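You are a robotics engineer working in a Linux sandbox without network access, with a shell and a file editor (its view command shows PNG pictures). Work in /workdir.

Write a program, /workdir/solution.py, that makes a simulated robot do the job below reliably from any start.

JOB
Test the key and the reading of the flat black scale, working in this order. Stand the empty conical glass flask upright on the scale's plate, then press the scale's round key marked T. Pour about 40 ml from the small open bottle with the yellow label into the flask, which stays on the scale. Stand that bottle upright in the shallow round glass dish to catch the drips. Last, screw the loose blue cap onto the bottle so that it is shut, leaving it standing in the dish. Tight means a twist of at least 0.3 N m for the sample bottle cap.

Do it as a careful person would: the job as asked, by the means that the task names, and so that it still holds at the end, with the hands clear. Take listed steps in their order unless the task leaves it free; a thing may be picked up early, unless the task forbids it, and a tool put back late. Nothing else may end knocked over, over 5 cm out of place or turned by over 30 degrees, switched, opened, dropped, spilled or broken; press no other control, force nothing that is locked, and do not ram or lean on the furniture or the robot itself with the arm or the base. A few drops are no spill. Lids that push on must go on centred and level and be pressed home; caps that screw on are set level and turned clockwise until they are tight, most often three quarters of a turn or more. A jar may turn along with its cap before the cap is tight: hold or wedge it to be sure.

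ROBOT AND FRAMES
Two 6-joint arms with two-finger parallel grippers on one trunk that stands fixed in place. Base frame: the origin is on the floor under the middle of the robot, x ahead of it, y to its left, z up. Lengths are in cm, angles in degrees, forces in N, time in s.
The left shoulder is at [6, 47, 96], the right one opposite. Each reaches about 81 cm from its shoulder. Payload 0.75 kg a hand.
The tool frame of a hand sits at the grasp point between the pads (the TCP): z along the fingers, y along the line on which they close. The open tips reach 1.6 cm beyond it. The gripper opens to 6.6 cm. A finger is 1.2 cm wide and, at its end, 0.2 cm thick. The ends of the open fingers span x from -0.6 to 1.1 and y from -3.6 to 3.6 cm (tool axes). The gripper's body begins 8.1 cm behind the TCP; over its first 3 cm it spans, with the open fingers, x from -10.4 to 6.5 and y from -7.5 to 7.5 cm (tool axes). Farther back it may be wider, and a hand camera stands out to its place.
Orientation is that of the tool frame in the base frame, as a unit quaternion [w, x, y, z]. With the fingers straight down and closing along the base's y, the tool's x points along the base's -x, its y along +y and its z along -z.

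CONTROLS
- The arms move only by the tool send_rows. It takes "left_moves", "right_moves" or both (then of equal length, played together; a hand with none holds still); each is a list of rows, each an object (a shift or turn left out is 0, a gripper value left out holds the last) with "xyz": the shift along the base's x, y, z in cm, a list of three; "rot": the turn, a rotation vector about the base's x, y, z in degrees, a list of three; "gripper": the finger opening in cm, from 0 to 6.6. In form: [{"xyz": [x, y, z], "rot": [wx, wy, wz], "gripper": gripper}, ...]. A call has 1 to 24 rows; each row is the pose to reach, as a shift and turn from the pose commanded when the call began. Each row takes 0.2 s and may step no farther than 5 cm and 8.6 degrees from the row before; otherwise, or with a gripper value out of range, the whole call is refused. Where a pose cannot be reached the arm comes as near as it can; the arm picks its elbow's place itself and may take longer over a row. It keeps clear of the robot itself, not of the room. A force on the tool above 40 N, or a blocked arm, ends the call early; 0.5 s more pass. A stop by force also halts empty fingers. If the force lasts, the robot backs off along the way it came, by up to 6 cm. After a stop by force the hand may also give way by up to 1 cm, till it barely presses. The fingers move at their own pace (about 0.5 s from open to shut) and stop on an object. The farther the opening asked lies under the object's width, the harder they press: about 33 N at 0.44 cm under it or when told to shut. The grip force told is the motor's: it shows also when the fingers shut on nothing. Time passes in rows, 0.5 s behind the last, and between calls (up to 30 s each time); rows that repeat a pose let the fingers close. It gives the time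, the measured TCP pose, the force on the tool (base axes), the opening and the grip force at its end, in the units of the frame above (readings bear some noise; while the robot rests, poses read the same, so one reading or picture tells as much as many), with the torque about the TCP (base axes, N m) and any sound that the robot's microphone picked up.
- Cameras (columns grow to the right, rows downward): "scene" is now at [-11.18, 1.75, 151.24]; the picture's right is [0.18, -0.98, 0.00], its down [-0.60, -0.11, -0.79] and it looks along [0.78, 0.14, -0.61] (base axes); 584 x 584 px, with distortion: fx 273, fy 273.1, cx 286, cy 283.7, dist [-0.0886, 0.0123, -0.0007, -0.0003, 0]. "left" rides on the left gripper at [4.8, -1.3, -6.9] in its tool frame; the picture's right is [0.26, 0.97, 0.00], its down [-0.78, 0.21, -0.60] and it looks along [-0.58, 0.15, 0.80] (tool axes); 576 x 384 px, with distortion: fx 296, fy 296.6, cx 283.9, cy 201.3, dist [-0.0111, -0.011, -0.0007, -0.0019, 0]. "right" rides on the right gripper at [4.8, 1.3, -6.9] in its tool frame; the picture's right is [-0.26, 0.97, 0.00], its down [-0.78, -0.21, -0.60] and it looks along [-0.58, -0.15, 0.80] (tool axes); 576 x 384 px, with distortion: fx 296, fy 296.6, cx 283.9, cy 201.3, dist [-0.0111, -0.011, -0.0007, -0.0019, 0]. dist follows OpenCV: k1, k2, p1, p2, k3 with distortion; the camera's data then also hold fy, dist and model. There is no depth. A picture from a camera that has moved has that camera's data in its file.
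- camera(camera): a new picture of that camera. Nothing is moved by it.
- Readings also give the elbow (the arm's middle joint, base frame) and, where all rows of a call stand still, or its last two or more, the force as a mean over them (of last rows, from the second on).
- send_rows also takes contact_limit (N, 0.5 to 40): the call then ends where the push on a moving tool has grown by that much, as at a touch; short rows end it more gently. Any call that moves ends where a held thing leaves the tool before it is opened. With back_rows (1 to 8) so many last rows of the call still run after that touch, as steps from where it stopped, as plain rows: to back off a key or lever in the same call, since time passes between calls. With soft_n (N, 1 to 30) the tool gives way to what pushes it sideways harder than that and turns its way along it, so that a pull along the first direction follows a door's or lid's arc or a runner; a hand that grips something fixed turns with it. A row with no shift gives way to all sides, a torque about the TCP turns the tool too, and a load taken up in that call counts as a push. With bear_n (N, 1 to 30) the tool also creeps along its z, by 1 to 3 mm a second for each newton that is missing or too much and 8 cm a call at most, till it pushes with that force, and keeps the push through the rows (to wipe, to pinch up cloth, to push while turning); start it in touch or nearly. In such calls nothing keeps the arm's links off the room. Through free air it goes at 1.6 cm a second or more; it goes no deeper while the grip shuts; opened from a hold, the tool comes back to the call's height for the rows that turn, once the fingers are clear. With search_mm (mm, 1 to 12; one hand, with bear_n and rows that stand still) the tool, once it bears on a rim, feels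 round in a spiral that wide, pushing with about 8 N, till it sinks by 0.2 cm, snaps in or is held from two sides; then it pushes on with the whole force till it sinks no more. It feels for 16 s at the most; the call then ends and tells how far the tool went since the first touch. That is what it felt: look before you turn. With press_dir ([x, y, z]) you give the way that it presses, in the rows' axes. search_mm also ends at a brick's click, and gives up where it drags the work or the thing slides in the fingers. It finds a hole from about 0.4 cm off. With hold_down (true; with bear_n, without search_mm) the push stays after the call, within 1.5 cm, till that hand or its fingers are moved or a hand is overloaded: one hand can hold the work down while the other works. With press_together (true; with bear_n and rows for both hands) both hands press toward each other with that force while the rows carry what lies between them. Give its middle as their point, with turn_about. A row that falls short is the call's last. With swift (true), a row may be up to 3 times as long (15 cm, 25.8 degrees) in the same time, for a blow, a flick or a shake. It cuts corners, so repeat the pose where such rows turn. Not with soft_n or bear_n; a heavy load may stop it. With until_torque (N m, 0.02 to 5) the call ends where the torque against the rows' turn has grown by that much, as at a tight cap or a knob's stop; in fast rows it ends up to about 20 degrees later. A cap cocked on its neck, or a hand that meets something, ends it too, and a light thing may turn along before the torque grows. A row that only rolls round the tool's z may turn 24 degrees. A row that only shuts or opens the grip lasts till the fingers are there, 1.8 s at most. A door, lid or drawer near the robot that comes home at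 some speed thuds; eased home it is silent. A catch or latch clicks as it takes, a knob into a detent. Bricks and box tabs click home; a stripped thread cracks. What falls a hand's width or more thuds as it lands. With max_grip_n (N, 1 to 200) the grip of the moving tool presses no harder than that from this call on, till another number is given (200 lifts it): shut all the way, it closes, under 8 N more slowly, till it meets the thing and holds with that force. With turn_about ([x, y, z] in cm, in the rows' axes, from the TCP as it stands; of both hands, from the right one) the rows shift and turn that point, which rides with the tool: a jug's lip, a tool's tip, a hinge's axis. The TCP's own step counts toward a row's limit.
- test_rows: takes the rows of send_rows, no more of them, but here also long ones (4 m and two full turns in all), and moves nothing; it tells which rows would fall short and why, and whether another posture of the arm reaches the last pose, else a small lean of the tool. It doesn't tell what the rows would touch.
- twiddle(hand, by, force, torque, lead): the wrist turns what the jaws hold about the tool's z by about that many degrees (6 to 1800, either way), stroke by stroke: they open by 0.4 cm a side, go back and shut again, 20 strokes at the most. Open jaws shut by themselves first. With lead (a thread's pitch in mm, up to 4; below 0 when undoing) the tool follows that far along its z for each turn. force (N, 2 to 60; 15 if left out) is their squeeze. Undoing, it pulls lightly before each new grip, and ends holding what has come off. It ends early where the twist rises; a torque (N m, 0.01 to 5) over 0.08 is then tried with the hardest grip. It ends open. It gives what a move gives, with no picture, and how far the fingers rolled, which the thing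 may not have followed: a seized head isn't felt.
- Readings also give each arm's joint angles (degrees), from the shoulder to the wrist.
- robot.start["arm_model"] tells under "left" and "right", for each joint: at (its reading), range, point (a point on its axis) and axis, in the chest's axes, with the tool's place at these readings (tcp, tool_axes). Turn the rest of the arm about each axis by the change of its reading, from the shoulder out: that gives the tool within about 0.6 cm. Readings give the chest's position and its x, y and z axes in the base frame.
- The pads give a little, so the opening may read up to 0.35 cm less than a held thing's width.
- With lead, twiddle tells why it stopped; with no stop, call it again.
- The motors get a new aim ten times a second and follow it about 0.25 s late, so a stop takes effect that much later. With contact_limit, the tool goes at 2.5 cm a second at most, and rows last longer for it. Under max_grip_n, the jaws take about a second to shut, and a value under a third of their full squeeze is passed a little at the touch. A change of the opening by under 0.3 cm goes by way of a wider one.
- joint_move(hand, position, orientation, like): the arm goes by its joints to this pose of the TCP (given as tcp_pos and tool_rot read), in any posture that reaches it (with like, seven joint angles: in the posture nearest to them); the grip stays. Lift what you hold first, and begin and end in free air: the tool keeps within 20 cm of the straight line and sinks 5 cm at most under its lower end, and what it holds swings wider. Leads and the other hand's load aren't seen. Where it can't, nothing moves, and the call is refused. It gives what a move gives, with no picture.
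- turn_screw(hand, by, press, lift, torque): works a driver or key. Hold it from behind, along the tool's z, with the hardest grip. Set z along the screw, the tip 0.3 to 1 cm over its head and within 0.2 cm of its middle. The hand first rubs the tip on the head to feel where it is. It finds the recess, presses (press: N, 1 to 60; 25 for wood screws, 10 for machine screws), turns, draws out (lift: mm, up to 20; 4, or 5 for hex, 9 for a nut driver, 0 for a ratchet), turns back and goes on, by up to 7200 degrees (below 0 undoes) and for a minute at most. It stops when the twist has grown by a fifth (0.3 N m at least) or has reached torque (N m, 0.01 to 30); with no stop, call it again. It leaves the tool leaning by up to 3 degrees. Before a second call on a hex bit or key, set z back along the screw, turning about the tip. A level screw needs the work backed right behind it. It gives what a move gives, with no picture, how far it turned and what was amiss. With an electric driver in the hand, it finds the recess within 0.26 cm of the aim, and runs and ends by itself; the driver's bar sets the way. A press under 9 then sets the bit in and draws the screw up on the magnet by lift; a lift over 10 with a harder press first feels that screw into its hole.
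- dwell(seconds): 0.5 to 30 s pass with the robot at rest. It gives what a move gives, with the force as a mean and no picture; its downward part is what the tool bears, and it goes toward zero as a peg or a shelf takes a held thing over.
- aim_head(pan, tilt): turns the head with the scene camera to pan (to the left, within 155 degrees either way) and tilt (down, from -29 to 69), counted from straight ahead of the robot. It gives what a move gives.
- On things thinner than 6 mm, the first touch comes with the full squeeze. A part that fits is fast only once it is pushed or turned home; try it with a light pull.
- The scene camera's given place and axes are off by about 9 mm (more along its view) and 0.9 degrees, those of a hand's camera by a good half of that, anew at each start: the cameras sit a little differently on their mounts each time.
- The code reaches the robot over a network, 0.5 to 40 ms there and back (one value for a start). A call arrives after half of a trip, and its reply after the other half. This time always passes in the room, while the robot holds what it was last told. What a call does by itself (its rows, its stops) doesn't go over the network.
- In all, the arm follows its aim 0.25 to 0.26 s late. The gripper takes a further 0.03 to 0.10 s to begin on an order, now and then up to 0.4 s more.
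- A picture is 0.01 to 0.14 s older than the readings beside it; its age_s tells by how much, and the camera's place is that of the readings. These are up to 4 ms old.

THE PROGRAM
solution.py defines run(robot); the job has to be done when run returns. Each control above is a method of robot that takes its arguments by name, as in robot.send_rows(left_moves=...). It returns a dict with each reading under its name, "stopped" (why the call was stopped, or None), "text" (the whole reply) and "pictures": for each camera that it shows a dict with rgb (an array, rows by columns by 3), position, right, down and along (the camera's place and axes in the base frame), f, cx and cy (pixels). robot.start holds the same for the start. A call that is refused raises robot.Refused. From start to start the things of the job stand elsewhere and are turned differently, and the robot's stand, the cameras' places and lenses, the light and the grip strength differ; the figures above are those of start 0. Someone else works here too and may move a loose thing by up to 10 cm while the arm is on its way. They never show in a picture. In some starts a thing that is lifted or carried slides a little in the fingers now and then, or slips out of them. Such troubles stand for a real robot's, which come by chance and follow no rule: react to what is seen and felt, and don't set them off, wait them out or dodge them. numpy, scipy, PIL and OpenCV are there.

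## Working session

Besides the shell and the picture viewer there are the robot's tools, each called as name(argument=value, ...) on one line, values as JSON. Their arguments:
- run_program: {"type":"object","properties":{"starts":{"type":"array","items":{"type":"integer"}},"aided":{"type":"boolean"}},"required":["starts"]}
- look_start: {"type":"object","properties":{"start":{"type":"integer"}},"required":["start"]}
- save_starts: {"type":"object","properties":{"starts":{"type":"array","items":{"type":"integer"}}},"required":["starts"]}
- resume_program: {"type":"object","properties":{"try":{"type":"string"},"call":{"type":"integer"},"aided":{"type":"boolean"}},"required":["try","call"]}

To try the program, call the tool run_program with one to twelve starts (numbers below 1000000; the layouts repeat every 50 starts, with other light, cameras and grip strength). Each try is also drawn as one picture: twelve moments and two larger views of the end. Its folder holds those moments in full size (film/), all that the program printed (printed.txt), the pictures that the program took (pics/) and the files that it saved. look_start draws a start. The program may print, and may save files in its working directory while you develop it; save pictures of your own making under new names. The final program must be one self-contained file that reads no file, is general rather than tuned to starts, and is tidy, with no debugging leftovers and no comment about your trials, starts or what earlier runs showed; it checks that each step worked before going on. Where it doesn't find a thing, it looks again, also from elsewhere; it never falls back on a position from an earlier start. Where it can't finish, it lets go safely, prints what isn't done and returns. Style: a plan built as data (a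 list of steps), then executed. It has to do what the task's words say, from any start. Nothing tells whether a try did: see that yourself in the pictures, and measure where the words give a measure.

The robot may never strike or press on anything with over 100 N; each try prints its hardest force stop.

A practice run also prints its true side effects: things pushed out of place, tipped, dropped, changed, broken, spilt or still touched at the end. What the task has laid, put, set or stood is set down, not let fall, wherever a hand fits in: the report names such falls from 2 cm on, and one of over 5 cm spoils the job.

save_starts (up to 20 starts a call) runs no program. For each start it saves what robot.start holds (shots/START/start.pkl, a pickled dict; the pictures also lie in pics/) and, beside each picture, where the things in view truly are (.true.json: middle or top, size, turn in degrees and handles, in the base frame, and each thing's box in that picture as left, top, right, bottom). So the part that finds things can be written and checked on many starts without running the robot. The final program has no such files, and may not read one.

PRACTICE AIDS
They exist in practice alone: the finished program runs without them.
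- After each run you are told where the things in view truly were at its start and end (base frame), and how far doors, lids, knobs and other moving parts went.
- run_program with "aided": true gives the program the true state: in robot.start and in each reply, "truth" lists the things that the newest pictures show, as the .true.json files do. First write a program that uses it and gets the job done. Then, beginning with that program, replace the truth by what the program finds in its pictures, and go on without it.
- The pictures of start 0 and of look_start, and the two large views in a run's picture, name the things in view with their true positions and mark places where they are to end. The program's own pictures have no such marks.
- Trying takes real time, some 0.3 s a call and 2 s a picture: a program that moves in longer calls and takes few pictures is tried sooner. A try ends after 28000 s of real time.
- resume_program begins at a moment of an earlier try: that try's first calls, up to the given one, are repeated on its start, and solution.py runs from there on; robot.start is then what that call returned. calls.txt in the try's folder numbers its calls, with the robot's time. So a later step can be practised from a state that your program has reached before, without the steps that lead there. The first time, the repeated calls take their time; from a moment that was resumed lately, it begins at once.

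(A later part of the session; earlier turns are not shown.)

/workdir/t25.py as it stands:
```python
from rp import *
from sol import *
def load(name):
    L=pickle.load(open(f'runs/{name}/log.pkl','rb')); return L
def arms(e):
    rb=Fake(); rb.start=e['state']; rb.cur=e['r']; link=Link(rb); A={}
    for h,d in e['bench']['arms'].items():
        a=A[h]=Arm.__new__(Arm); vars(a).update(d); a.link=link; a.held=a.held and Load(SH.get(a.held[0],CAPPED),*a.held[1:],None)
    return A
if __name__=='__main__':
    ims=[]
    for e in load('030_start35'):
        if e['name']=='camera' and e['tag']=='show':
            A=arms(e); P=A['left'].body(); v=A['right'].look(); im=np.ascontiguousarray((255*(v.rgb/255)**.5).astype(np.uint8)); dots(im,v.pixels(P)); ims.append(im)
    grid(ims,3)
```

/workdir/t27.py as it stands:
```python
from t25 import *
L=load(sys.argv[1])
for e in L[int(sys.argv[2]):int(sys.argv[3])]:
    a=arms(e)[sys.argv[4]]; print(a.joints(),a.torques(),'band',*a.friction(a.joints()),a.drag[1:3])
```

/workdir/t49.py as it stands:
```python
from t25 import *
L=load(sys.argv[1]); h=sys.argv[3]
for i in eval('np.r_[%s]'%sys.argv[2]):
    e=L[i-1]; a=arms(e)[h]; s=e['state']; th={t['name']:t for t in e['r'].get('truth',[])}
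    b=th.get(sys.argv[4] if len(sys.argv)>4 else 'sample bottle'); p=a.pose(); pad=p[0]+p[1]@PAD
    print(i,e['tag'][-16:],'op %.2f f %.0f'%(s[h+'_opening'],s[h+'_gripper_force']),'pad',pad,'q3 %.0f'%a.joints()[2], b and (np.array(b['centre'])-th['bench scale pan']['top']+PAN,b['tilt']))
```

```bash
cd /workdir && cat src/g_steps.py src/h_plan.py
```

```text
# ---------------------------------------------------------------- steps

# The hand's height, pitch, yaw and roll for the right arm's pictures of the scale.
SCALE_VIEWS = [(21, 85, 0, 0), (21, 75, 0, 80), (21, 75, 0, -80), (22, 55, 0, -60), (25, 25, -24, -160), (21, 58, 0, 0)]


def find_scale(bench):
    for pan in (None, 0, 15, -15):
        if pan is not None:
            bench.link.call("aim_head", pan=pan, tilt=45)
        frame = find_bench(bench.link.view("scene"))
        if frame:
            bench.arms = {hand: Arm(bench.link, hand, *frame) for hand in ("right", "left")}
            return
    raise Trouble("the scale is not to be seen")


def calibrate(bench, hand):
    """Learn from pictures of its fingers and of the scale how an arm truly stands."""
    arm = bench.arms[hand]
    arm.model, arm.sightings = arm.nominal, {}
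    shots = []
    for height, pitch, yaw, roll in SCALE_VIEWS:
        arm.move(arm.viewpoint(np.array([-5, 0, SCALE_TOP]), height, pitch, -arm.side * yaw, -arm.side * roll))
        shots.append((arm.joints(), bench.link.view(hand)))
    fingers = copy(shots[0][1])
    fingers.grey = np.sort([view.grey for _, view in shots], 0)[-2:].mean(0)
    fingers.place, fingers.axes = arm.mount
    shifts = span(1.4, 0.2)
    arm.learn(None, fingers, align(fingers, finger_edges(float(arm.read("opening"))),
                                   lattice(shifts, shifts, shifts, [0], [0], [0]), np.repeat([0.5, 0.4], 3)))
    for rough in (True, False):
        for index, (q, view) in enumerate(shots):
            view = arm.placed(view, *arm.pose(q))
            shifts = span(rough * (4 if len(arm.sightings) > 1 else 7), 0.5)
            guesses = lattice(shifts, shifts, [0], [0], [0], span(6 * rough, 3))
            leeway = np.repeat([2.0, 4.0] if rough else [0.4, 0.8], 3)
            arm.learn(q, view, align(view, scale_edges(view.place), guesses, leeway))
    note("sightings", len(arm.sightings), arm.model - arm.nominal)
    if len(arm.sightings) < 5:
        raise Trouble(f"the {hand} camera does not show the scale clearly")


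def survey(bench, hand, *shapes):
    arm = bench.arms[hand]
    views = list(bench.sweep(arm))
    for shape in shapes:
        foot = bench.spot(arm, shape, views)
        if foot is None:
            bench.find(arm, shape)
        else:
            bench.feet[shape] = foot
    bench.park(arm)


def stand_flask(bench):
    """Stand the flask on the plate, a little toward the right arm if that one has far to reach."""
    left, right = bench.left, bench.right
    spot = PAN - np.clip(norm(level(PAN - right.model[:3])) - 68, 0, 3.6) * right.outward(PAN)
    bench.pick(left, FLASK, spot + 2.7 * UP)
    bench.set_down(left, spot, 2.7)
    bench.find(left, FLASK)
    if norm(bench.feet[FLASK] - spot) > 1.5:
        raise Trouble("the flask does not stand on the plate")


def watch(bench, pitch=70):
    """The left hand's picture of the display and the flask."""
    q = bench.left.viewpoint(DISPLAY, 20, pitch)
    if effort(bench.left.joints(), q) > 0.5:
        bench.go(bench.left, q)
    return bench.left.look()


def weigh(bench):
    """The scale's reading once it has settled."""
    for pitch in (70, 80, 60):
        readings = [read_display(watch(bench, pitch))]
        while len(readings) < 12 and readings.count(None) < 4:
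            bench.link.call("dwell", seconds=1)
            readings.append(read_display(bench.left.look()))
            if readings[-1] is not None and readings[-1] == readings[-2]:
                return readings[-1]
    raise Trouble("the display is not legible")


def press_key(bench):
    """Press with the shut fingers of the right hand, or of the left one if the bottle is in its way."""
    arm = bench.left if norm(level(bench.feet[BOTTLE] - KEY)) < 16 else bench.right
    watch(bench)
    arm.grip(0)

    def over_key(pitch, yaw, roll, heights=(7, 3, -0.3)):
        return [arm.posture(KEY + height * UP, pitch, yaw, roll, TIP) for height in heights]

    lean = bench.roomiest(arm, over_key, product((65, 55, 45, 35), (0, 20, -20), (0, 45, -45, 90, -90)), ["key"])
    high, low, *pressing = over_key(*lean, (7, 1, *np.arange(0, -2.5, -0.4)))
    bench.go(arm, high)
    arm.move(low, exact=True)
    clicked = any("click" in arm.glide(q, 0.5).get("heard", "") for q in pressing)
    arm.move(high)
    arm.move(arm.raised(high, TRAVEL_HEIGHT))
    arm.grip(OPEN)
    if not clicked or weigh(bench) != 0:
        raise Trouble("the key did not set the scale to zero")


DOSE, DASH = 40, 20  # grams in all, and in one dash at most
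SPLASH, GRAMS_PER_DEGREE = 5, 2.2  # what a dash gives at the tilt of the one before, and for each degree more
REST_TILT, DRY_TILT, LAST_TILT = 64, 73.3, 98  # between dashes, where the flow begins, of the last dash


def lip_of(foot, axis):
    return foot + BOTTLE.height * axis + 1.85 * unit(axis * axis[2] - UP)


def pouring(arm, mouth, tilt, start, joints):
    """The posture that tilts the bottle with its lip over the mouth and the fingers off the flask.

    Only the given joints change.
    """
    def misfit(angles):
        q = start.copy()
        q[joints] = angles
        foot, axis = arm.load_pose(q)
        aim = mouth + np.interp(tilt, [60, 70, 81], [2.0, 1.5, 1.2]) * UP - 0.2 * unit(level(axis))
        gap = FLASK.gaps(mouth - FLASK.height * UP, arm.body(q, loaded=False)).min()
        return np.r_[lip_of(foot, axis) - aim, tilt_of(axis) - tilt, 0.3 * (chain(q)[1] - chain(start)[1])[:, 2],
                     np.minimum(0, [gap - 0.9, q[2] - 40, q[4] - 17]) * [2, 0.03, 0.1]]

    q = start.copy()
    q[joints] = least_squares(misfit, start[joints]).x
    return q


def poise(arm, mouth):
    """Bring the bottle's lip over the mouth, just short of pouring. Gives whether the grip is still good."""
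    for _ in range(3):
        midway = pouring(arm, mouth, DRY_TILT + 4, arm.joints(), [0, 3, 4, 5])
        goal = pouring(arm, mouth, REST_TILT, midway, [3, 4, 5])
        aim = lip_of(*arm.load_pose(goal))
        arm.move(goal, 0.3)
        if not arm.follow_load():
            return False
        if norm(level(lip_of(*arm.load_pose()) - aim)) < 0.2:
            break
    return True


def dash(arm, mouth, tilt):
    """Tip the bottle briskly and take it back at once: a slow trickle would run down its neck."""
    rest = arm.joints()
    peak = pouring(arm, mouth, tilt, rest, [3, 4, 5])
    arm.play(np.r_[np.linspace(rest, peak, min(round((tilt - REST_TILT) / 2), 16) + 1)[1:],
                   np.linspace(peak, rest, 5)[1:]])


def pour(bench):
    """Pour dash by dash till the scale shows the dose."""
    right = bench.right
    grams = weigh(bench)
    if grams >= DOSE - 3:
        return
    bench.find(right, FLASK)
    bench.pick(right, BOTTLE)
    mouth = bench.feet[FLASK] + FLASK.height * UP
    right.move(right.raised(right.joints(), 18), 0.6)
    bench.check_grip(right)
    aside = pouring(right, mouth, DRY_TILT, right.posture(mouth, 14, -22, -80, easy=True), list(range(6)))
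    aside += [-3.5, 0, 0, 0, 0, 23]
    right.move(aside, 0.6, exact=True)
    bench.check_grip(right)
    bench.confirm(FLASK, watch(bench))
    try:
        while grams < DOSE - 3 and DRY_TILT + bench.extra_tilt < LAST_TILT and poise(right, mouth):
            bench.confirm(FLASK, watch(bench))
            wanted = min(DOSE, grams + DASH)
            bench.extra_tilt += (wanted - grams - SPLASH) / GRAMS_PER_DEGREE
            note("tip", DRY_TILT + bench.extra_tilt, right.joints())
            dash(right, mouth, DRY_TILT + bench.extra_tilt)
            grams = weigh(bench)
            if abs(grams - wanted) > 6:  # the hand may be touching the flask
                right.move(aside, 0.6)
                grams = weigh(bench)
    finally:
        right.move(aside, 0.6)
    print(f"The scale shows {grams} g.")
    if grams < DOSE - 3:
        raise Trouble("the flask has got too little")


def check_in_dish(bench, bottle):
    view = bench.find(bench.right, bottle)
    dish, score = bench.locate_near(DISH, [view], bench.feet[bottle], 1.5)
    if score < 0.25 or norm(level(dish - bench.feet[bottle])) > 1.4:
        raise Trouble("the bottle does not stand in the dish")
    bench.feet[DISH] = dish


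def stand_bottle(bench):
    right = bench.right
    bench.pick(right, BOTTLE)
    bench.find(right, DISH)
    bench.set_down(right, bench.feet[DISH] + DISH_FLOOR * UP, 2.7, leeway=0.7)
    check_in_dish(bench, BOTTLE)
    bench.dish_home = bench.feet[DISH]


# The cap's way onto the neck: its lean, and how far its near edge is beyond the neck's and above the rim.
HOOKING = [(18, -0.5, 0.9), (18, -0.5, -0.7), (14, 0.3, -0.7), (0, 0.1, -0.8)]


def hooking(arm, foot, yaw):
    near_edge = arm.held.foot + 2.3 * np.cross(arm.held.axis, [0, 1, 0])
    ahead = np.cross(arm.pose(arm.upright(foot + CAP_SEAT * UP, yaw))[1][:, 1], UP)
    return [arm.posture(foot + (beyond - 2.3) * ahead + (BOTTLE.height + above) * UP,
                        arm.held.pitch - lean, yaw, offset=near_edge) for lean, beyond, above in HOOKING]


def lay_cap(bench):
    """Hook the leaning cap over the near side of the neck, which centres it, and let it down level."""
    right = bench.right
    bench.park(bench.left)
    bench.pick(right, CAP, bench.feet[BOTTLE] + (CAP_SEAT + 5) * UP)
    bench.find(right, BOTTLE)
    foot = bench.feet[BOTTLE]
    yaw = bench.hover(right, foot + CAP_SEAT * UP, 3.5, lambda yaw: hooking(right, foot, yaw))
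    bench.check_grip(right)
    bench.confirm(BOTTLE, right.look())
    for index, q in enumerate(hooking(right, foot, yaw)):
        right.move(q, 0.3, exact=index < 2)
    bench.feel_down(right, foot[2] + CAP_SEAT)
    bench.release(right)
    del bench.feet[CAP]
    bench.feet[CAPPED] = foot
    bench.find(right, CAPPED)
    del bench.feet[BOTTLE]


STEADYING = [(12, yaw, 4.8) for yaw in (20, -20, 26, -26, 34)]


def shared_spot(bench):
    """The nearest place for the bottle where the left hand can hold it and the right one turn its cap."""
    left, right = bench.left, bench.right
    foot = bench.feet[CAPPED]
    spots = foot + lattice(span(24, 1), span(24, 1), [0])
    ways = np.linspace(foot, spots, 10)[1:, :, :2]
    spots = spots[(spots[:, 0] >= min(foot[0], TABLE_FRONT + 4))
                  & (norm(np.maximum(abs(ways) - SCALE_HALF, 0)) > DISH.radius + 1).all(0)]
    strain = sum(np.maximum(norm(level(spots - arm.model[:3])) - reach, 0) ** 2
                 for arm, reach in ((left, 74.5), (right, 50)))
    for spot in spots[np.argsort(norm(spots - foot) + 2 * strain)][:60]:
        with suppress(Trouble):
            bench.roomiest(left, lambda *o: bench.approach(left, spot, *o)[-1:], STEADYING, bench.stack(foot))
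            return spot
    raise Trouble("there is no place for the dish that both hands reach")


def slide(bench, bottle, spot):
    """Push the dish along the table by the bottle, which is kept lightly pressed to its floor."""
    right = bench.right
    if norm(level(spot - bench.feet[bottle])) < 1.2:
        return
    right.held = bench.take(right, bottle, product((40, 48, 54), YAWS[BOTTLE], (3.6,)), [at_height(spot, DISH_FLOOR)])
    yaw = right.yaw()
    start = right.load_pose()[0] - 0.6 * UP
    end = at_height(spot, start[2])
    try:
        for foot in *np.linspace(start, end + 0.8 * unit(end - start), int(norm(end - start) / 4) + 2)[1:], end:
            right.move(right.upright(foot, yaw), 0.4)
    finally:
        bench.feet[DISH] = level(right.load_pose()[0])
        bench.release(right)
    check_in_dish(bench, bottle)


def bring_near(bench):
    bench.park(bench.right)
    spot = shared_spot(bench)
    note("spot", spot - bench.feet[CAPPED])
    slide(bench, CAPPED, spot)


def put_back(bench):
    check_in_dish(bench, SHUT)
    slide(bench, SHUT, bench.dish_home)


STROKE = 80
# Twists in N m as the wrist reads them; up to 0.1 of that is its own friction.
TIGHT, FIRM, TWIST_PER_DEGREE = 0.46, 0.55, 0.025


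def turn_cap(arm, end):
    """Roll the hand clockwise to a joint angle, in smaller steps as the twist grows. Gives the twist."""
    twist = 0.0
    while twist < FIRM and arm.joints()[5] < end - 2:
        q = arm.joints()
        q[5] = min(q[5] + np.clip((FIRM - twist) / TWIST_PER_DEGREE, 3, 20), end)
        arm.move(q)
        twist = -arm.torques()[5]
    return twist


def tighten(bench):
    """The left hand holds the bottle, the right one turns the cap with its free side toward the left."""
    left, right = bench.left, bench.right
    bench.park(right)
    bench.take(left, CAPPED, STEADYING)
    holding = left.sunk(left.joints(), 0.2)
    left.glide(holding)
    facing = heading(left.pose()[1][:, 2]) - heading(right.outward(bench.feet[CAPPED]))
    bench.take(right, CAPPED, [(90, facing + STROKE / 2, CAP_SEAT + 1.8)])
    start = right.joints()
    for _ in range(10):
        twist = turn_cap(right, start[5] + STROKE)
        bench.cap_turn += right.joints()[5] - start[5]
        if twist >= TIGHT:
            break
        right.grip(6.2)
        if left.pose()[0][2] > left.pose(holding)[0][2] + 0.5:  # the soft arm has crept up with the bottle
            left.glide(holding)
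        right.move(start, 1.5, exact=True)
        if right.grip(0) < 4.9:
            raise Trouble("the fingers did not close on the middle of the cap")
    if twist < TIGHT or bench.cap_turn < 150:
        raise Trouble("the cap does not run down its thread")
    print(f"The cap is tight after {bench.cap_turn:.0f} degrees; the wrist reads {twist:.2f} N m.")
    for arm in (right, left):
        bench.release(arm)
        bench.park(arm)
    bench.feet[SHUT] = bench.feet.pop(CAPPED)


def look_over(bench):
    bench.park(bench.right)
    bench.confirm(FLASK, watch(bench))
    print(f"The flask stands on the scale, which shows {weigh(bench)} g.")


# ---------------------------------------------------------------- plan

ATTEMPTS = 6
# What each step is for, the function that does it and checks it, and its arguments.
PLAN = [
    ("find the scale", find_scale),
    ("learn how the right arm stands", calibrate, "right"),
    ("find the bottle, the dish and the cap", survey, "right", BOTTLE, DISH, CAP),
    ("learn how the left arm stands", calibrate, "left"),
    ("find the flask", survey, "left", FLASK),
    ("stand the flask on the scale", stand_flask),
    ("press the key marked T", press_key),
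    ("pour about 40 ml into the flask", pour),
    ("stand the bottle in the dish", stand_bottle),
    ("set the cap on the bottle", lay_cap),
    ("bring the dish within reach of both hands", bring_near),
    ("screw the cap tight", tighten),
    ("push the dish back to its place", put_back),
    ("look the work over", look_over),
    ("move the hands clear", Bench.clear_hands),
]
GIVING_UP = [("let go", Bench.recover), PLAN[-1]]


def carry_out(bench, purpose, action, *arguments):
    """Try a step a few times. Gives whether it worked."""
    for attempt in range(ATTEMPTS):
        note("STEP", action.__name__)
        try:
            if attempt:
                bench.recover()
            action(bench, *arguments)
            return True
        except Trouble as trouble:
            note("TROUBLE", trouble)
            print(f"Could not {purpose}: {trouble}.")
    return False


def run(robot):
    bench = Bench(robot)
    for index, step in enumerate(PLAN):
        if not carry_out(bench, *step):
            for last_step in GIVING_UP:
                carry_out(bench, *last_step)
            print("Not done: " + "; ".join(purpose for purpose, *_ in PLAN[index:]) + ".")
            return
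    print("The job is done.")
```

```bash
cd /workdir && cat src/e_arm.py src/f_skills.py
```

```text
# ---------------------------------------------------------------- arms

OPEN, EMPTY = 6.6, 2.0  # the widest opening, and the one under which the fingers hold nothing
PAD = np.array([0.2, 0.0, 0.6])  # the middle between the pads, in the tool frame
TIP = np.array([0.3, 0.0, 1.6])
SLIDE_COST = (0.02, 0.15, 0.008)  # likeness that a slide along a held thing, across it or a pivot has to gain
SOFTNESS = np.array([0.25, 0.39, 0.21, 0.8, 0.8, 1.5])  # degrees that a joint trails per N m
# How far off an arm's figures may be: shoulder's place, joint readings, camera's place and turn.
MODEL_LEEWAY = np.repeat([3, 0.15, 2, 0.5, 2.5, 0.5, 0.4], [2, 1, 1, 2, 3, 3, 3])
STRETCHED = 56  # the elbow's reading below which the arm is near full stretch
POSE_SCATTER = np.repeat([0.07, 0.15], 3)
SIGHT_LINE = unit(np.array([-0.38, -0.13, 0.92]))  # passes between the right hand's open fingers
SIDE_SIGHT = unit(np.array([-0.11, -0.55, 0.82]))  # passes beside what the right hand holds
HAND_BODY = np.concatenate([
    lattice([-2.7, 0, 2.7], span(7.5, 1.5), [-8.1, -10.5]),  # rail
    lattice([4.7, 6.5], span(3, 1.5), [-8.1, -9.5]),  # camera
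    lattice(span(2.2, 2.2), span(2, 2), [-1.2, 1.2]) @ about_y(-25) + [-9, 0, -11.8],  # box opposite the camera
    lattice([-3.5, 0, 3.5], [-3, 0, 3], [-12, -15, -18, -21, -23]),  # motor and wrist
])


class Load:
    """A held thing, with its foot and axis in the tool frame and its picture from when it was gripped."""

    def __init__(self, shape, foot, axis, view):
        self.shape, self.foot, self.axis = shape, foot, axis
        self.as_gripped = foot, axis, view

    @property
    def pitch(self):
        """The hand's pitch at which the thing is upright."""
        return np.degrees(np.arctan2(-self.axis[2], -self.axis[0]))

    def follow(self, view):
        """See in a new picture how it lies by now. Gives how far it has slid and pivoted."""
        foot, axis, first = self.as_gripped
        points, best = self.shape.face(foot, axis, first.place), np.zeros(3)
        points = points[sample(first.free, first.pixels(points), 0) > 0]
        for blur, marks, moves in ((2.5, points[::2], lattice(span(2.7, 0.15), [0], span(30, 3))),
                                   (1.2, points, lattice(span(0.25, 0.05), span(0.4, 0.1), span(4, 1)))):
            before = sample(line_field(first, self.shape.blue, blur), first.pixels(marks))
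            moves = moves + best
            turns = rotation(np.outer(moves[:, 2], [0, 1, 0]))
            axes = turns @ axis
            shifts = PAD - turns @ PAD + moves[:, :1] * axes + moves[:, 1:2] * np.cross(axes, [0, 1, 0])
            pixels = view.pixels(marks @ turns.transpose(0, 2, 1) + shifts[:, None])
            now = sample(line_field(view, self.shape.blue, blur) * view.free, pixels, 0)
            likeness = (now @ before.conj()).real / (abs(before) ** 2).sum()
            index = np.argmax(likeness - abs(moves) @ SLIDE_COST)
            best = moves[index]
        self.foot, self.axis = turns[index] @ foot + shifts[index], axes[index]
        note("  fit", self.shape.name, float(likeness[index]), best)
        return norm(best[:2]), abs(best[2])


class Link:
    """The robot together with its latest readings."""

    def __init__(self, robot):
        self.robot = robot
        self.readings = robot.start

    def call(self, control, **arguments):
        try:
            reply = getattr(self.robot, control)(**arguments)
        except self.robot.Refused as refusal:
            raise Trouble(f"{control} was refused: {refusal}") from refusal
        if "clock" in reply:
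            self.readings = reply
        return reply

    def view(self, camera):
        return View(self.call("camera", camera=camera)["pictures"][camera])


class Arm:
    """One arm with its camera, in the bench frame. A posture is six joint angles as they are read."""

    def __init__(self, link, hand, origin, yaw):
        self.link, self.hand = link, hand
        self.side = 1 if hand == "left" else -1
        self.held = None
        self.drag = np.ones(6)
        tcp, tool = self.read_pose()
        view = View(link.robot.start["pictures"][hand])
        self.mount = (view.place - tcp) @ tool, tool.T @ view.axes
        shoulder = link.robot.start["arm_model"][hand]["point"][1]
        self.shoulder = np.add(shoulder, link.readings["chest position"])
        self.nominal = np.r_[(self.shoulder - origin) @ about_z(yaw), -yaw, np.zeros(11)]
        self.model = self.nominal.copy()
        self.sightings = {}

    def read(self, name):
        return np.array(self.link.readings[f"{self.hand}_{name}"])

    def read_pose(self):
        return self.read("tcp_pos"), Rotation.from_quat(np.roll(self.read("tool_rot"), -1)).as_matrix()

    def joints(self):
        """The present posture, sharpened by the finer reading of the TCP."""
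        signs = [-1, 1, 1, -1, 1, -1] if self.hand == "left" else 1
        q = np.delete(self.read("joint angles"), 2) * signs
        tcp, _, pivots, axes = chain(q)
        miss = self.read("tcp_pos") - self.shoulder - tcp
        return q + np.degrees(miss @ np.linalg.pinv(np.cross(axes, tcp - pivots), 0.08))

    def pose(self, q=None, model=None):
        model = self.model if model is None else model
        tcp, tool = chain((self.joints() if q is None else q) + model[3:9])[:2]
        return model[:3] + tcp, tool

    def camera_on(self, tcp, tool, model):
        return tcp + tool @ (self.mount[0] + model[9:12]), tool @ rotation(model[12:]) @ self.mount[1]

    def yaw(self):
        """How far the fingers point out of the arm's plane."""
        return heading(self.pose()[1][:, 2]) - self.joints()[0] - self.model[3]

    def outward(self, point):
        return unit(level(point - self.model[:3]))

    def solve(self, tcp, tool):
        q = inverse(tcp - self.model[:3], tool)
        if q is None:
            raise Trouble(f"a place is out of the {self.hand} arm's reach")
        return q - self.model[3:9]

    def drawn_in(self, tcp, tool):
        """The posture for a pose, moved toward the shoulder or away from it till it is an easy one."""
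        wrist = tcp - WRIST_TO_TCP * tool[:, 2] - self.model[:3]
        far = norm(level(wrist))
        easy = np.clip(far, 10, np.sqrt(max(54**2 - wrist[2] ** 2, 10**2)))
        return self.solve(tcp + (easy - far) * unit(level(wrist)), tool)

    def posture(self, point, pitch, yaw=0.0, roll=0.0, offset=(0, 0, 0), easy=False):
        """The posture that brings the tool's offset to the point; yaw counts from the arm's plane."""
        aside = tool_axes(yaw, pitch, roll)[1] @ (offset + WRIST_TO_TCP * UP)
        way = level(point - self.model[:3])
        azimuth = heading(way) - np.degrees(np.arcsin(np.clip(aside / norm(way), -1, 1)))
        tool = tool_axes(azimuth + yaw, pitch, roll)
        return (self.drawn_in if easy else self.solve)(point - tool @ offset, tool)

    def shifted(self, q, back=0.0, up=0.0):
        """The posture with the hand drawn back along its fingers and lifted."""
        tcp, tool = self.pose(q)
        return self.solve(tcp - back * tool[:, 2] + up * UP, tool)

    @staticmethod
    def sunk(q, depth):
        """The posture with the hand lowered by the shoulder alone, which keeps it best on its line."""
        return q + [0, np.degrees(depth / norm(level(chain(q)[0]))), 0, 0, 0, 0]

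    def way_out(self, q):
        """Postures that take the open fingers off a thing: upward if they point down, else backward."""
        return [self.sunk(q, -3.5)] if self.pose(q)[1][2, 2] < -0.82 else [self.shifted(q, 4), self.shifted(q, 8)]

    def raised(self, q, height):
        """The posture with the hand lifted to a height; by the shoulder alone if the wrist would straighten."""
        tcp, tool = self.pose(q)
        rise = max(height - tcp[2], 0)
        with suppress(Trouble):
            lifted = self.drawn_in(tcp + rise * UP, tool)
            if lifted[4] > 13:
                return lifted
        return self.sunk(q, -rise)

    def upright(self, foot, yaw=0.0):
        """The posture in which the held thing stands upright at that place."""
        return self.posture(foot, self.held.pitch, yaw, 0, self.held.foot)

    def holds(self, shape):
        return self.held is not None and self.held.shape is shape

    def load_pose(self, q=None):
        tcp, tool = self.pose(q)
        return tcp + tool @ self.held.foot, tool @ self.held.axis

    def friction(self, q):
        """The middle and the half width of the band of motor torques within which each joint sticks."""
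        tcp, _, pivots, axes = chain(q)
        far = norm(level(pivots[3]))
        weight = np.cross(axes, tcp - pivots) @ UP * (-self.held.shape.weight / 100 if self.held else 0)
        return (weight + [0, 0.0225 * far - 0.15, 0.2, 0, 0, 0],
                self.drag * [0.3, 1.0 + 0.042 * far, 2, 0.09, 0.37, 0.07])

    def torques(self):
        _, _, pivots, axes = chain(self.joints())
        at_rest = f"{self.hand}_mean force" in self.link.readings and not self.link.readings["stopped"]
        force = self.read("mean force" if at_rest else "wrist_force")
        return np.r_[np.cross(axes[:3], pivots[3] - pivots[:3]) @ force / 100, axes[3:] @ self.read("torque")]

    @staticmethod
    def aim(q, torques):
        """The command under which the soft joints stand at q while the motors read these torques."""
        sag = norm(level(chain(q)[0])) * np.array([0, 0.016, 0.008, 0, 0, 0])
        return q - sag - SOFTNESS * torques

    def send(self, rows):
        return self.link.call("send_rows", **{f"{self.hand}_moves": rows})

    def play(self, postures):
        """One call that takes the joints through postures, one to a row, leading each joint by its friction."""
        last = self.joints()
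        moving = abs(postures - last).max(0) > 0.06
        aims = [self.aim(last, self.torques())]
        for q in postures:
            drive, last = np.sign(q - last) * moving, q
            if postures[-1, 2] < STRETCHED:
                drive[1:3] += 0.5 * drive[2:0:-1] * (drive[1:3] == 0)
            middle, half = self.friction(q)
            aim = self.aim(q, middle - drive * half)
            aims += list(np.linspace(aims[-1], aim, int(effort(aims[-1], aim) / 2) + 2)[1:])
        poses = [chain(aim)[:2] for aim in (aims + aims[-1:] * 2)[:25]]
        return self.send([{"xyz": (tcp - poses[0][0]).tolist(), "rot": rotation_vector(tool @ poses[0][1].T).tolist()}
                          for tcp, tool in poses[1:]])

    def glide(self, goal, speed=1.0):
        """One call that eases the joints to a posture."""
        start = self.joints()
        phases = np.linspace(0, np.pi, min(int(effort(start, goal) / speed + 2.6), 20))[1:]
        return self.play(start + np.outer(0.5 - 0.5 * np.cos(phases), goal - start))

    def move(self, goal, speed=1.0, exact=False):
        """Go to a posture; if exact, take out what friction has left over."""
        start = self.joints()
        stages = list(np.linspace(0, 1, int(effort(start, goal) / speed / 17) + 2)[1:])
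        step = 7 if self.held else 3  # of the elbow near full stretch; the hand hops by 0.7 cm a degree
        stages += [(bend - start[2]) / (goal[2] - start[2]) for bend in range(STRETCHED + 2, 30, -step)
                   if min(start[2], goal[2]) + 0.3 * step < bend < max(start[2], goal[2]) - 1]
        for share in sorted(stages):
            self.advance(start + share * (goal - start), speed)
        for trim in range(7 * exact):
            here, there = chain(self.joints())[0], chain(goal)[0]
            turns = np.array([heading(there) - heading(here), tilt_of(unit(there)) - tilt_of(unit(here))])
            turns *= np.radians(abs(turns)) * norm(here) > [0.1 + 0.02 * trim, 0.13 + 0.06 * trim]
            if trim < 2 and abs(norm(there) - norm(here)) > 0.15:
                self.advance(goal, speed)
            elif turns.any():
                self.advance(self.joints() + np.pad(turns, (0, 4)), speed)

    def advance(self, goal, speed):
        """Near full stretch, shoulder and elbow take turns: their joint friction would read as a collision."""
        way = goal - self.joints()
        in_turns = min(goal[2], goal[2] - way[2]) < STRETCHED and way[1] * way[2] < -0.004
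        speed = min(speed, 0.55) if in_turns else speed
        shoulder, elbow = np.eye(6, dtype=bool)[1:3]
        turns = (shoulder, ~shoulder) if way[1] < 0 else (~shoulder, ~elbow)
        for moving in turns if in_turns else [True]:
            stop = self.glide(np.where(moving, goal, self.joints()), speed)["stopped"]
            if stop:
                raise Trouble(f"the {self.hand} arm {stop}")
        shortfall = (goal - self.joints()) * np.sign(way) / (SOFTNESS * self.friction(goal)[1])
        self.drag = np.clip(self.drag + 0.3 * shortfall.clip(-0.3, 0.3) * (abs(way) > 0.15), 0.5, 1.6)

    def grip(self, opening):
        self.send([{"gripper": opening}, {}, {}])
        return float(self.read("opening"))

    def fingers(self):
        return [on_finger(FINGER_HULL, side, float(self.read("opening"))) for side in (1, -1)]

    def load(self):
        return [self.held.shape.hull(self.held.foot, self.held.axis)] if self.held else []

    def body(self, q=None, loaded=True):
        """Points on the hand and on what it holds."""
        tcp, tool = self.pose(q)
        fingers = [np.linspace(corners[0], corners, 6).reshape(-1, 3) for corners in self.fingers()]
        return tcp + np.concatenate([HAND_BODY, *fingers, *(self.load() if loaded else ())]) @ tool.T

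    def placed(self, view, tcp, tool, load=()):
        """The hand's view with its camera on a tool pose, and the fingers and the load masked."""
        view = copy(view)
        view.place, view.axes = self.camera_on(tcp, tool, self.model)
        view.free = np.ones_like(view.free)
        for part in (*self.fingers(), *load):
            view.hide(tcp + part @ tool.T)
        return view

    def look(self):
        return self.placed(self.link.view(self.hand), *self.pose(), self.load())

    def look_at_load(self):
        """The hand's view in the tool frame."""
        return self.placed(self.link.view(self.hand), np.zeros(3), np.eye(3))

    def follow_load(self):
        """Allow for a slide of the held thing in the fingers. Gives whether the grip is still a good one."""
        held = self.held
        if self.read("opening") < EMPTY:
            raise Trouble(f"the {held.shape.name} has slipped out")
        if held.shape is FLASK:  # it hangs by its neck and is carried high enough for any slide
            return True
        if held.shape is BOTTLE and self.read("opening") < 4.8:  # the fingers are on its shoulder or neck
            held.foot = PAD - np.interp(self.read("opening"), [4.1, 4.5], [8.7, 6.8]) * held.axis
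            return False
        slide, pivot = held.follow(self.look_at_load())
        return slide + pivot / 10 < (0.9 if held.shape is CAP else 1.2)

    def viewpoint(self, target, height, pitch, yaw=0.0, roll=0.0):
        """A posture with the TCP at that height from which the target shows between the fingers."""
        sight = (SIDE_SIGHT if self.held else SIGHT_LINE) * [1, -self.side, 1]
        rise = tool_axes(0, pitch, roll)[2]
        distance = (target[2] - height - rise @ self.mount[0]) / (rise @ sight)
        return self.posture(target, pitch, yaw, roll, self.mount[0] + distance * sight, easy=True)

    def learn(self, q, view, covariance):
        """Refit the arm's model with one more sighting: of the scale from q, or of the fingers."""
        if covariance is None:
            return
        scatter = POSE_SCATTER * ([0.4, 0.4, 0.4, 1, 1, 1] if q is None else 1)
        weight = np.linalg.inv(np.linalg.cholesky(covariance + np.diag(scatter**2)))
        self.sightings[str(q)] = q, view.place, view.axes, weight

        def misfit(model):
            gaps = [(model - self.nominal) / MODEL_LEEWAY]
            for q, seen_place, seen_axes, weight in self.sightings.values():
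                hand = (np.zeros(3), np.eye(3)) if q is None else self.pose(q, model)
                place, axes = self.camera_on(*hand, model)
                gaps.append(weight @ np.r_[place - seen_place, rotation_vector(axes @ seen_axes.T)])
            return np.concatenate(gaps)

        self.model = least_squares(misfit, self.model, loss="soft_l1", f_scale=2, ftol=1e-4).x


def effort(start, goal):
    """How many rows a move between two postures takes at the usual pace."""
    (tcp0, tool0), (tcp1, tool1) = chain(start)[:2], chain(goal)[:2]
    turn = max(norm(rotation_vector(tool1 @ tool0.T)), *abs(goal - start) * [1, 1, 1, 0.7, 1, 0.7])
    return max(norm(tcp1 - tcp0) / 2.2, turn / 4)


# ---------------------------------------------------------------- handling

TRAVEL_HEIGHT = 22.0
HOOD_POST, HOOD_FLOOR = np.array([1.5, 41.0]), 14.0  # corner of the post, front of the things in the hood
DISH_FLOOR = 0.4
YAWS = {FLASK: (0, 20, 26, -20), BOTTLE: (-24, 24, -40, 40), CAP: (0, -30, 30, -60, 60, -90, 90)}
# Pitch and yaw of the hand, and the height at which it grips, in the order of preference.
GRASPS = {
    FLASK: list(product((42, 32, 22, 14), YAWS[FLASK], (12.0,))),
    BOTTLE: list(product((30, 32), YAWS[BOTTLE], (3.0,))),
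    CAP: list(product((90, 80, 70, 60, 50), YAWS[CAP], (1.45,))),
}
LIFTS = {FLASK: 4.7, BOTTLE: 3.5, CAP: 3.5}


class Bench:
    """The two arms and the things on the table, with the skills that the steps share."""

    def __init__(self, robot):
        self.link = Link(robot)
        self.arms = {}
        self.feet = {}
        self.dish_home = None
        self.extra_tilt = 0.0
        self.cap_turn = 0.0

    @property
    def left(self):
        return self.arms["left"]

    @property
    def right(self):
        return self.arms["right"]

    def stack(self, foot):
        """The things that stand at a place, in or on one another."""
        return [shape for shape, other in self.feet.items() if norm(level(other - foot)) < 2]

    def grounded(self, shape, places):
        """The places at the height of what lies below each: the table, the scale or the dish."""
        places = level(places)
        if shape is not DISH and DISH in self.feet:
            places[norm(places - self.feet[DISH]) < 2.5, 2] = DISH_FLOOR
        places[(abs(places[:, :2]) < SCALE_HALF).all(1), 2] = SCALE_TOP
        return places

    def locate_near(self, shape, views, foot, reach):
        places = foot + lattice(span(reach, 0.5), span(reach, 0.5), [0])
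        on_table = (places[:, 0] > min(TABLE_FRONT, foot[0] - 1)) & (places[:, 0] < max(HOOD_FLOOR, foot[0] + 1))
        return locate(shape, views, self.grounded(shape, places[on_table]))

    def room(self, arm, q, but=()):
        """The least distance from the hand in a posture to the furniture, the things and the other hand."""
        points = arm.body(q)
        over_scale = points[:len(HAND_BODY)] if "key" in but else points
        gaps = [np.maximum((abs(over_scale[:, :2]) - SCALE_HALF).max(1), over_scale[:, 2] - SCALE_TOP),
                HOOD_FLOOR + 0.3 * points[:, 2] - points[:, 0],
                (HOOD_POST - points[:, :2]).max(1)]
        gaps += [shape.gaps(foot, points) for shape, foot in self.feet.items()
                 if shape not in but and not arm.holds(shape)]
        gaps += [cdist(points, other.body()).min(1) - 0.1 for other in self.arms.values() if other is not arm]
        return np.concatenate(gaps).min()

    def roomiest(self, arm, make, options, but=(), enough=2.0):
        """The first option whose postures leave enough room and reach, or else the one that leaves most."""
        rated = []
        for option in options:
            try:
                spare = [min(self.room(arm, q, but), ease(q)) for q in make(*option)]
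            except Trouble:
                continue
            rated.append((min(spare), option))
            if min(spare) >= enough:
                break
        room, option = max(rated, key=lambda entry: entry[0], default=(0, None))
        if room < 2.6: note("room", arm.hand, np.array(option), room)
        if room < 0.3:
            raise Trouble(f"the {arm.hand} hand has no room or no reach there")
        return option

    def go(self, arm, goal, but=(), **options):
        """Move to a posture, over the top of the things if the straight way is too tight."""
        start = arm.joints()
        rooms = [self.room(arm, q, but) for q in np.linspace(start, goal, 16)]
        if min(rooms) < min(2.5, rooms[0], rooms[-1]) - 0.3:
            note("detour", min(rooms))
            for q in (start, goal):
                arm.move(arm.raised(q, TRAVEL_HEIGHT), options.get("speed", 1.0))
        arm.move(goal, **options)

    def park(self, arm):
        self.go(arm, arm.posture(np.array([-14, 32 * arm.side, TRAVEL_HEIGHT]), 70, easy=True))

    def look_at(self, arm, shape, foot):
        """A picture of the place from close by."""
        target = foot + shape.height / 2 * UP
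        above, pitches = (14, (60, 45)) if arm.holds(BOTTLE) else (9 if arm.held else 6, (75, 60, 45))
        options = product(foot[2] + shape.height + above + np.array([0, 5, 10]), pitches, (0,), (0, 30))
        self.go(arm, arm.viewpoint(target, *self.roomiest(arm, lambda *o: [arm.viewpoint(target, *o)], options)))
        return arm.look()

    def sweep(self, arm):
        """Pictures of the arm's half of the table."""
        for y in (5, 14, 23, 32):
            self.go(arm, arm.viewpoint(np.array([-7, y * arm.side, 0]), TRAVEL_HEIGHT, 60 if arm.held else 85))
            yield arm.look()

    def spot(self, arm, shape, views):
        """Where the thing seems to be in pictures from afar, or None."""
        ys = np.arange(-10 if shape is CAP else 8, 45, 0.5) * arm.side
        places = lattice(np.arange(TABLE_FRONT, TABLE_BACK, 0.5), ys, [0])
        foot, score = locate(shape, views, self.grounded(shape, places))
        return foot if score > 0.17 else None

    def guesses(self, arm, shape):
        yield self.feet.get(shape)
        for view in self.sweep(arm):
            yield self.spot(arm, shape, [view])

    def find(self, arm, shape):
        """Look at a thing from close by; if it is not where it was, search for it. Gives the view."""
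        for guess in self.guesses(arm, shape):
            for _ in range(0 if guess is None else 3):
                view = self.look_at(arm, shape, guess)
                foot, score = self.locate_near(shape, [view], guess, 12)
                if norm(foot - guess) < 2 and score > (0.28 if shape is DISH else 0.35):
                    self.feet[shape] = foot
                    return view
                if norm(foot - guess) < 2 or score < 0.2:
                    break
                guess = foot
        raise Trouble(f"the {shape.name} is not to be seen")

    def confirm(self, shape, view):
        """Make sure that a new picture still shows the thing where it was found."""
        if self.locate_near(shape, [view], self.feet[shape], 0.5)[1] < 0.25:
            raise Trouble(f"the {shape.name} is no longer where it was seen")
        return view

    @staticmethod
    def approach(arm, foot, pitch, yaw, height):
        """Postures from one where the camera sees the thing to one that has the fingers round it."""
        final = arm.posture(foot + height * UP, pitch, yaw, offset=PAD)
        way = arm.way_out(final)[::-1]
        if len(way) > 1:
            standoff = arm.pose(way[0])[0]
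            way.insert(0, arm.posture(at_height(standoff, max(standoff[2], 10)), 58, yaw, easy=True))
        return way + [final]

    def take(self, arm, shape, grasps, bound_for=()):
        """Find a standing thing and grip it in a way that also suits the places it is bound for."""
        arm.grip(OPEN)
        above = self.find(arm, shape)
        foot = self.feet[shape]

        def postures(pitch, yaw, height):
            later = [arm.posture(place + height * UP, pitch, yaw, offset=PAD) for place in bound_for]
            return self.approach(arm, foot, pitch, yaw, height) + later

        grasp = self.roomiest(arm, postures, grasps, self.stack(foot), 1.5)
        self.go(arm, self.approach(arm, foot, *grasp)[0])
        near = self.confirm(shape, arm.look())
        foot = self.feet[shape] = self.locate_near(shape, [above, near], foot, 0.5)[0]
        *way, final = self.approach(arm, foot, *grasp)[-3:]
        for q in way:
            arm.move(q, 0.8)
        arm.move(final, 0.6, exact=True)
        if not (2.6 if shape is FLASK else 4.6) < arm.grip(0) < 5.9:
            raise Trouble(f"the fingers did not close on the {shape.name}")
        tcp, tool = arm.pose()
        return Load(shape, (foot - tcp) @ tool * [1, 0, 1], unit(tool[2] * [1, 0, 1]), arm.look_at_load())

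    def pick(self, arm, shape, *bound_for):
        if not arm.holds(shape):
            arm.held = self.take(arm, shape, GRASPS[shape], bound_for)
            arm.move(arm.shifted(arm.joints(), up=LIFTS[shape]), 0.5)
        self.check_grip(arm)

    def check_grip(self, arm):
        """Put the held thing back where it stood if it has slid too far in the fingers."""
        shape = arm.held.shape
        if not arm.follow_load():
            self.set_back(arm)
            raise Trouble(f"the {shape.name} has slid in the fingers")

    def set_back(self, arm):
        foot = self.feet[arm.held.shape]
        self.set_down(arm, foot, np.clip(arm.load_pose()[0][2] - foot[2], 0.5, 3))

    def hover(self, arm, foot, height, way_in=lambda yaw: []):
        """Carry the held thing to that height over a place. Gives the hand's yaw there."""
        def postures(yaw):
            high, low = (arm.upright(foot + up * UP, yaw) for up in (height, 1.5))
            return high, *way_in(yaw), low, arm.way_out(low)[-1]

        yaw, = self.roomiest(arm, postures, product(YAWS[arm.held.shape]), self.stack(foot), 1.2)
        self.go(arm, arm.upright(foot + height * UP, yaw), speed=0.6)
        return yaw

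    def set_down(self, arm, foot, height, leeway=3.0):
        """Lower the held thing from a height over a place, and let go if it stands within the leeway."""
        yaw = self.hover(arm, foot, height)
        arm.follow_load()
        above = arm.sunk(arm.upright(foot, yaw), -height)
        arm.move(above, 0.5, exact=True)
        if self.feel_down(arm, foot[2]) > leeway:
            arm.move(above, 0.5)
            raise Trouble(f"the {arm.held.shape.name} did not come to stand where it should")
        self.release(arm)

    @staticmethod
    def feel_down(arm, floor):
        """Lower the held thing gently till it stays behind. Gives how far it then is above the floor."""
        start = arm.joints()
        height = gap = asked = arm.load_pose()[0][2] - floor
        while gap - asked < 0.8:
            asked = min(asked, gap) - 0.45
            if asked < -3:
                raise Trouble(f"the {arm.held.shape.name} has met nothing to stand on")
            arm.glide(arm.sunk(start, height - asked))
            gap = arm.load_pose()[0][2] - floor
        note("down", float(gap))
        return gap

    def release(self, arm):
        """Open the fingers and draw them back from what they held."""
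        if arm.held:
            self.feet[arm.held.shape], = self.grounded(arm.held.shape, arm.load_pose()[0][None])
        arm.held = None
        arm.glide(arm.joints())
        arm.grip(OPEN)
        for q in arm.way_out(arm.joints()):
            arm.move(q, 0.6)

    def recover(self):
        """After a trouble, open and draw back each hand that has no hold of a load."""
        for arm in self.arms.values():
            if arm.read("opening") < (EMPTY if arm.held else OPEN - 0.3):
                self.release(arm)

    def clear_hands(self):
        """Put down what the hands hold, each thing where it last stood, and move them out of the way."""
        for arm in self.arms.values():
            if arm.held:
                self.set_back(arm)
            self.park(arm)
```

```bash
cd /workdir && python3 t27.py 041_start83 76 96 left 2>&1 | cut -c1-220; python3 t49.py 041_start83 76:92 left "conical flask" | cut -c1-220; grep -n -B12 -A14 TROUBLE runs/041_start84/notes.txt | cut -c1-200
```

```text
[-45.52   9.07  94.67   2.8   27.19   2.8 ] [-0.07 -3.01 -2.46 -0.03  0.48 -0.02] band [ 0.    1.4   0.73 -0.01  0.18  0.  ] [0.21 2.69 2.45 0.09 0.4  0.04] [1.01 1.23]
[-45.58   9.08  94.71   3.3   27.11   2.3 ] [ 0.28 -2.83 -3.12 -0.16  0.35 -0.15] band [ 0.    1.4   0.73 -0.01  0.18  0.  ] [0.21 2.69 2.45 0.09 0.4  0.04] [1.01 1.23]
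[-45.55   9.06  94.61   2.99  27.49   2.6 ] [-0.04  1.06  0.96  0.06 -0.45  0.05] band [0.   0.74 0.2  0.   0.   0.  ] [0.21 2.69 2.45 0.09 0.4  0.04] [1.01 1.23]
[-45.56   9.08  94.58   3.29  27.68   2.6 ] [ 0.29  1.43  0.49 -0.04 -0.38 -0.03] band [0.   0.74 0.2  0.   0.   0.  ] [0.21 2.69 2.45 0.09 0.4  0.04] [1.01 1.23]
[-45.53   2.67  98.29   2.99  30.6    2.3 ] [-0.44  3.9  -1.53  0.06 -0.38  0.05] band [0.   0.68 0.2  0.   0.   0.  ] [0.21 2.56 2.45 0.09 0.4  0.04] [1.01 1.23]
[-45.61  -3.31  99.99   3.4   35.3    2.5 ] [-0.18  3.57 -1.71  0.01 -0.39  0.  ] band [0.   0.62 0.2  0.   0.   0.  ] [0.21 2.53 2.27 0.09 0.43 0.04] [1.04 1.14]
[-47.28  11.2   65.51   3.71  88.21   2.4 ] [ 0.43 -1.66  2.47  0.02 -0.3   0.01] band [0.   0.77 0.2  0.   0.   0.  ] [0.21 3.07 2.45 0.08 0.4  0.04] [1.13 1.23]
[-47.28  11.2   65.51   3.71  88.21   2.4 ] [ 0.43 -1.66  2.47  0.02 -0.3   0.01] band [0.   0.77 0.2  0.   0.   0.  ] [0.24 2.86 2.63 0.07 0.37 0.05] [1.05 1.32]
[-56.45 -17.88 103.72   3.73  73.5    1.5 ] [ 0.23  2.41 -2.25 -0.05  0.39 -0.01] band [0.   0.44 0.2  0.   0.   0.  ] [0.24 2.22 2.63 0.07 0.37 0.05] [1.05 1.32]
[-56.45 -17.88 103.72   3.73  73.5    1.5 ] [ 0.23  2.41 -2.25 -0.05  0.39 -0.01] band [0.   0.44 0.2  0.   0.   0.  ] [0.21 2.2  2.45 0.08 0.34 0.04] [1.04 1.23]
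[-56.48 -18.05 103.85   3.71  73.31   1.5 ] [ 0.19  2.26 -1.86 -0.03  0.25  0.01] band [0.   0.44 0.2  0.   0.   0.  ] [0.21 2.2  2.45 0.08 0.34 0.04] [1.04 1.23]
[-56.68  14.92  84.29   3.07  55.19   2.3 ] [-0.04 -2.39  2.02  0.04  0.41 -0.01] band [0.   0.82 0.2  0.   0.   0.  ] [0.21 2.93 2.45 0.08 0.34 0.04] [1.04 1.23]
[-56.96  14.35  90.3    5.68  44.08   3.6 ] [ 0.14 -0.11  1.71 -0.04 -0.33 -0.04] band [0.  0.8 0.2 0.  0.  0. ] [0.24 2.83 2.31 0.07 0.37 0.04] [1.02 1.16]
[-56.91  14.33  90.35   5.8   43.93   3.6 ] [-0.17  0.35 -0.83 -0.04  0.43 -0.02] band [0.  0.8 0.2 0.  0.  0. ] [0.24 2.83 2.31 0.07 0.37 0.04] [1.02 1.16]
[-56.91  14.35  90.32   5.5   43.9    3.7 ] [-0.34  0.39 -0.42  0.06  0.06  0.04] band [0.  0.8 0.2 0.  0.  0. ] [0.24 2.83 2.31 0.07 0.37 0.04] [1.02 1.16]
[-56.97  10.51  90.32   6.01  43.91   3.5 ] [ 0.27  3.63  0.27 -0.04 -0.06 -0.03] band [0.   0.77 0.2  0.   0.   0.  ] [0.24 2.77 2.31 0.07 0.37 0.04] [1.02 1.16]
[-56.35 -18.26 104.02   3.27  73.39   1.7 ] [-0.38  2.97 -1.56  0.12 -0.36 -0.01] band [0.   0.44 0.2  0.   0.   0.  ] [0.24 2.13 2.31 0.07 0.37 0.04] [1.01 1.16]
[-56.35 -18.26 104.02   3.27  73.39   1.7 ] [-0.38  2.97 -1.56  0.12 -0.36 -0.01] band [0.   0.44 0.2  0.   0.   0.  ] [0.27 1.94 2.13 0.07 0.4  0.04] [0.92 1.07]
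[-56.32 -18.25 103.99   3.29  73.77   1.8 ] [-0.2   2.32 -0.51 -0.02 -0.35 -0.02] band [0.   0.44 0.2  0.   0.   0.  ] [0.27 1.94 2.13 0.07 0.4  0.04] [0.92 1.07]
[-56.69  15.18  84.     3.8   55.51   1.9 ] [ 0.33 -2.48  1.97 -0.06  0.43 -0.02] band [0.   0.82 0.2  0.   0.   0.  ] [0.27 2.6  2.13 0.07 0.4  0.04] [0.92 1.07]
76 n/feel_down/play op 3.38 f 20 pad [ 1.19 -1.13 14.25] q3 95 (array([ 0.9, -0.8,  9.4]), 0)
77 n/feel_down/play op 3.38 f 20 pad [ 1.33 -1.29 13.89] q3 95 (array([ 1.1, -0.9,  9.1]), 0)
78 n/feel_down/play op 3.36 f 21 pad [ 1.36 -1.27 13.86] q3 95 (array([ 1.1, -0.9,  9. ]), 0)
79 own/release/play op 3.36 f 19 pad [ 1.3  -1.25 13.87] q3 95 (array([ 1. , -0.8,  9. ]), 0)
80 own/release/grip op 6.56 f 0 pad [ 1.3  -1.2  13.82] q3 95 (array([ 1. , -0.8,  9. ]), 0)
81 own/release/play op 6.56 f 0 pad [-0.88  0.9  16.15] q3 98 (array([ 1. , -0.8,  9. ]), 0)
82 own/release/play op 6.56 f 0 pad [-2.94  2.94 18.86] q3 100 (array([ 1. , -0.8,  9. ]), 0)
83 /look_at/go/play op 6.56 f 0 pad [-6.13  4.34 21.32] q3 66 (array([ 1. , -0.8,  9. ]), 0)
84 ask/find/look_at op 6.56 f 0 pad [-6.13  4.34 21.32] q3 66 (array([ 1. , -0.8,  9. ]), 0)
85 ey/watch/go/play op 6.56 f 0 pad [-18.92  10.06  19.29] q3 104 (array([-1.7,  0.5,  9. ]), 0)
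86 press_key/watch op 6.56 f 0 pad [-18.92  10.06  19.29] q3 104 (array([-1.7,  0.5,  9. ]), 0)
87 press_key/grip op 0.00 f 16 pad [-18.95  10.06  19.33] q3 104 (array([-1.7,  0.5,  9. ]), 0)
88 ress_key/go/play op 0.00 f 16 pad [-8.85 -5.31 10.05] q3 84 (array([-1.7,  0.5,  9. ]), 0)
89 press_key/play op 0.00 f 0 pad [-7.95 -5.86  8.33] q3 90 (array([-1.4,  0.1,  9. ]), 0)
90 ver/release/play op 0.00 f 0 pad [-7.87 -5.84  8.34] q3 90 (array([-1.4,  0.1,  9. ]), 0)
91 ver/release/grip op 6.59 f 0 pad [-7.92 -5.9   8.35] q3 90 (array([-1.4,  0.1,  9. ]), 0)
10-46 99s STEP survey
11-54 108s   loc survey/spot flask [-9.16 26.84  0.  ] 0.62 err [-0.06  0.04  0.05]
12-55 110s STEP stand_flask
13-58 113s   loc stand_flask/pick/take/find/locate_near flask [-9.2  26.84  0.  ] 0.61 err [-0.1   0.04  0.05]
14-58 113s room left [42.  0. 12.] 2.55
15-60 116s   loc stand_flask/pick/take/confirm/locate_near flask [-8.96 26.68  0.  ] 0.51 err [ 0.14 -0.12  0.05]
16-60 116s   loc stand_flask/pick/take/locate_near flask [-9.16 26.84  0.  ] 0.60 err [-0.06  0.04  0.05]
17-64 123s   exact stand_flask/pick/take 2 [ 0.04 -0.09  0.12]
18-67 126s room left [0] 1.50
19-71 136s   exact stand_flask/set_down 2 [-0.   -0.06  0.19]
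20-75 141s down 1.99
21-81 151s   loc stand_flask/find/locate_near flask [ 2.89 -1.16  1.8 ] 0.58 err [ 0.29 -0.06  0.05]
22:81 151s TROUBLE the flask does not stand on the plate
23-81 151s STEP stand_flask
24-84 153s   loc stand_flask/pick/take/find/locate_near flask [ 2.77 -1.08  1.8 ] 0.57 err [0.17 0.02 0.05]
25-84 153s room left [42.  0. 12.] 2.49
26-86 156s   loc stand_flask/pick/take/confirm/locate_near flask [ 2.85 -1.2   1.8 ] 0.61 err [ 0.25 -0.1   0.05]
27-86 156s   loc stand_flask/pick/take/locate_near flask [ 2.85 -1.2   1.8 ] 0.63 err [ 0.25 -0.1   0.05]
28-90 162s   exact stand_flask/pick/take 2 [ 0.05 -0.03 -0.09]
29-96 170s room left [0] 1.50
30-104 182s   exact stand_flask/set_down 4 [ 0.03  0.01 -0.  ]
31-112 191s down -0.03
32-118 200s   loc stand_flask/find/locate_near flask [ 1.72 -0.    1.8 ] 0.58 err [ 0.32 -0.2   0.05]
33-118 200s STEP press_key
34-121 204s room left [55  0  0] 2.36
35-125 211s   exact press_key 3 [0.06 0.05 0.09]
36-126 212s HEARD press_key/play click
```

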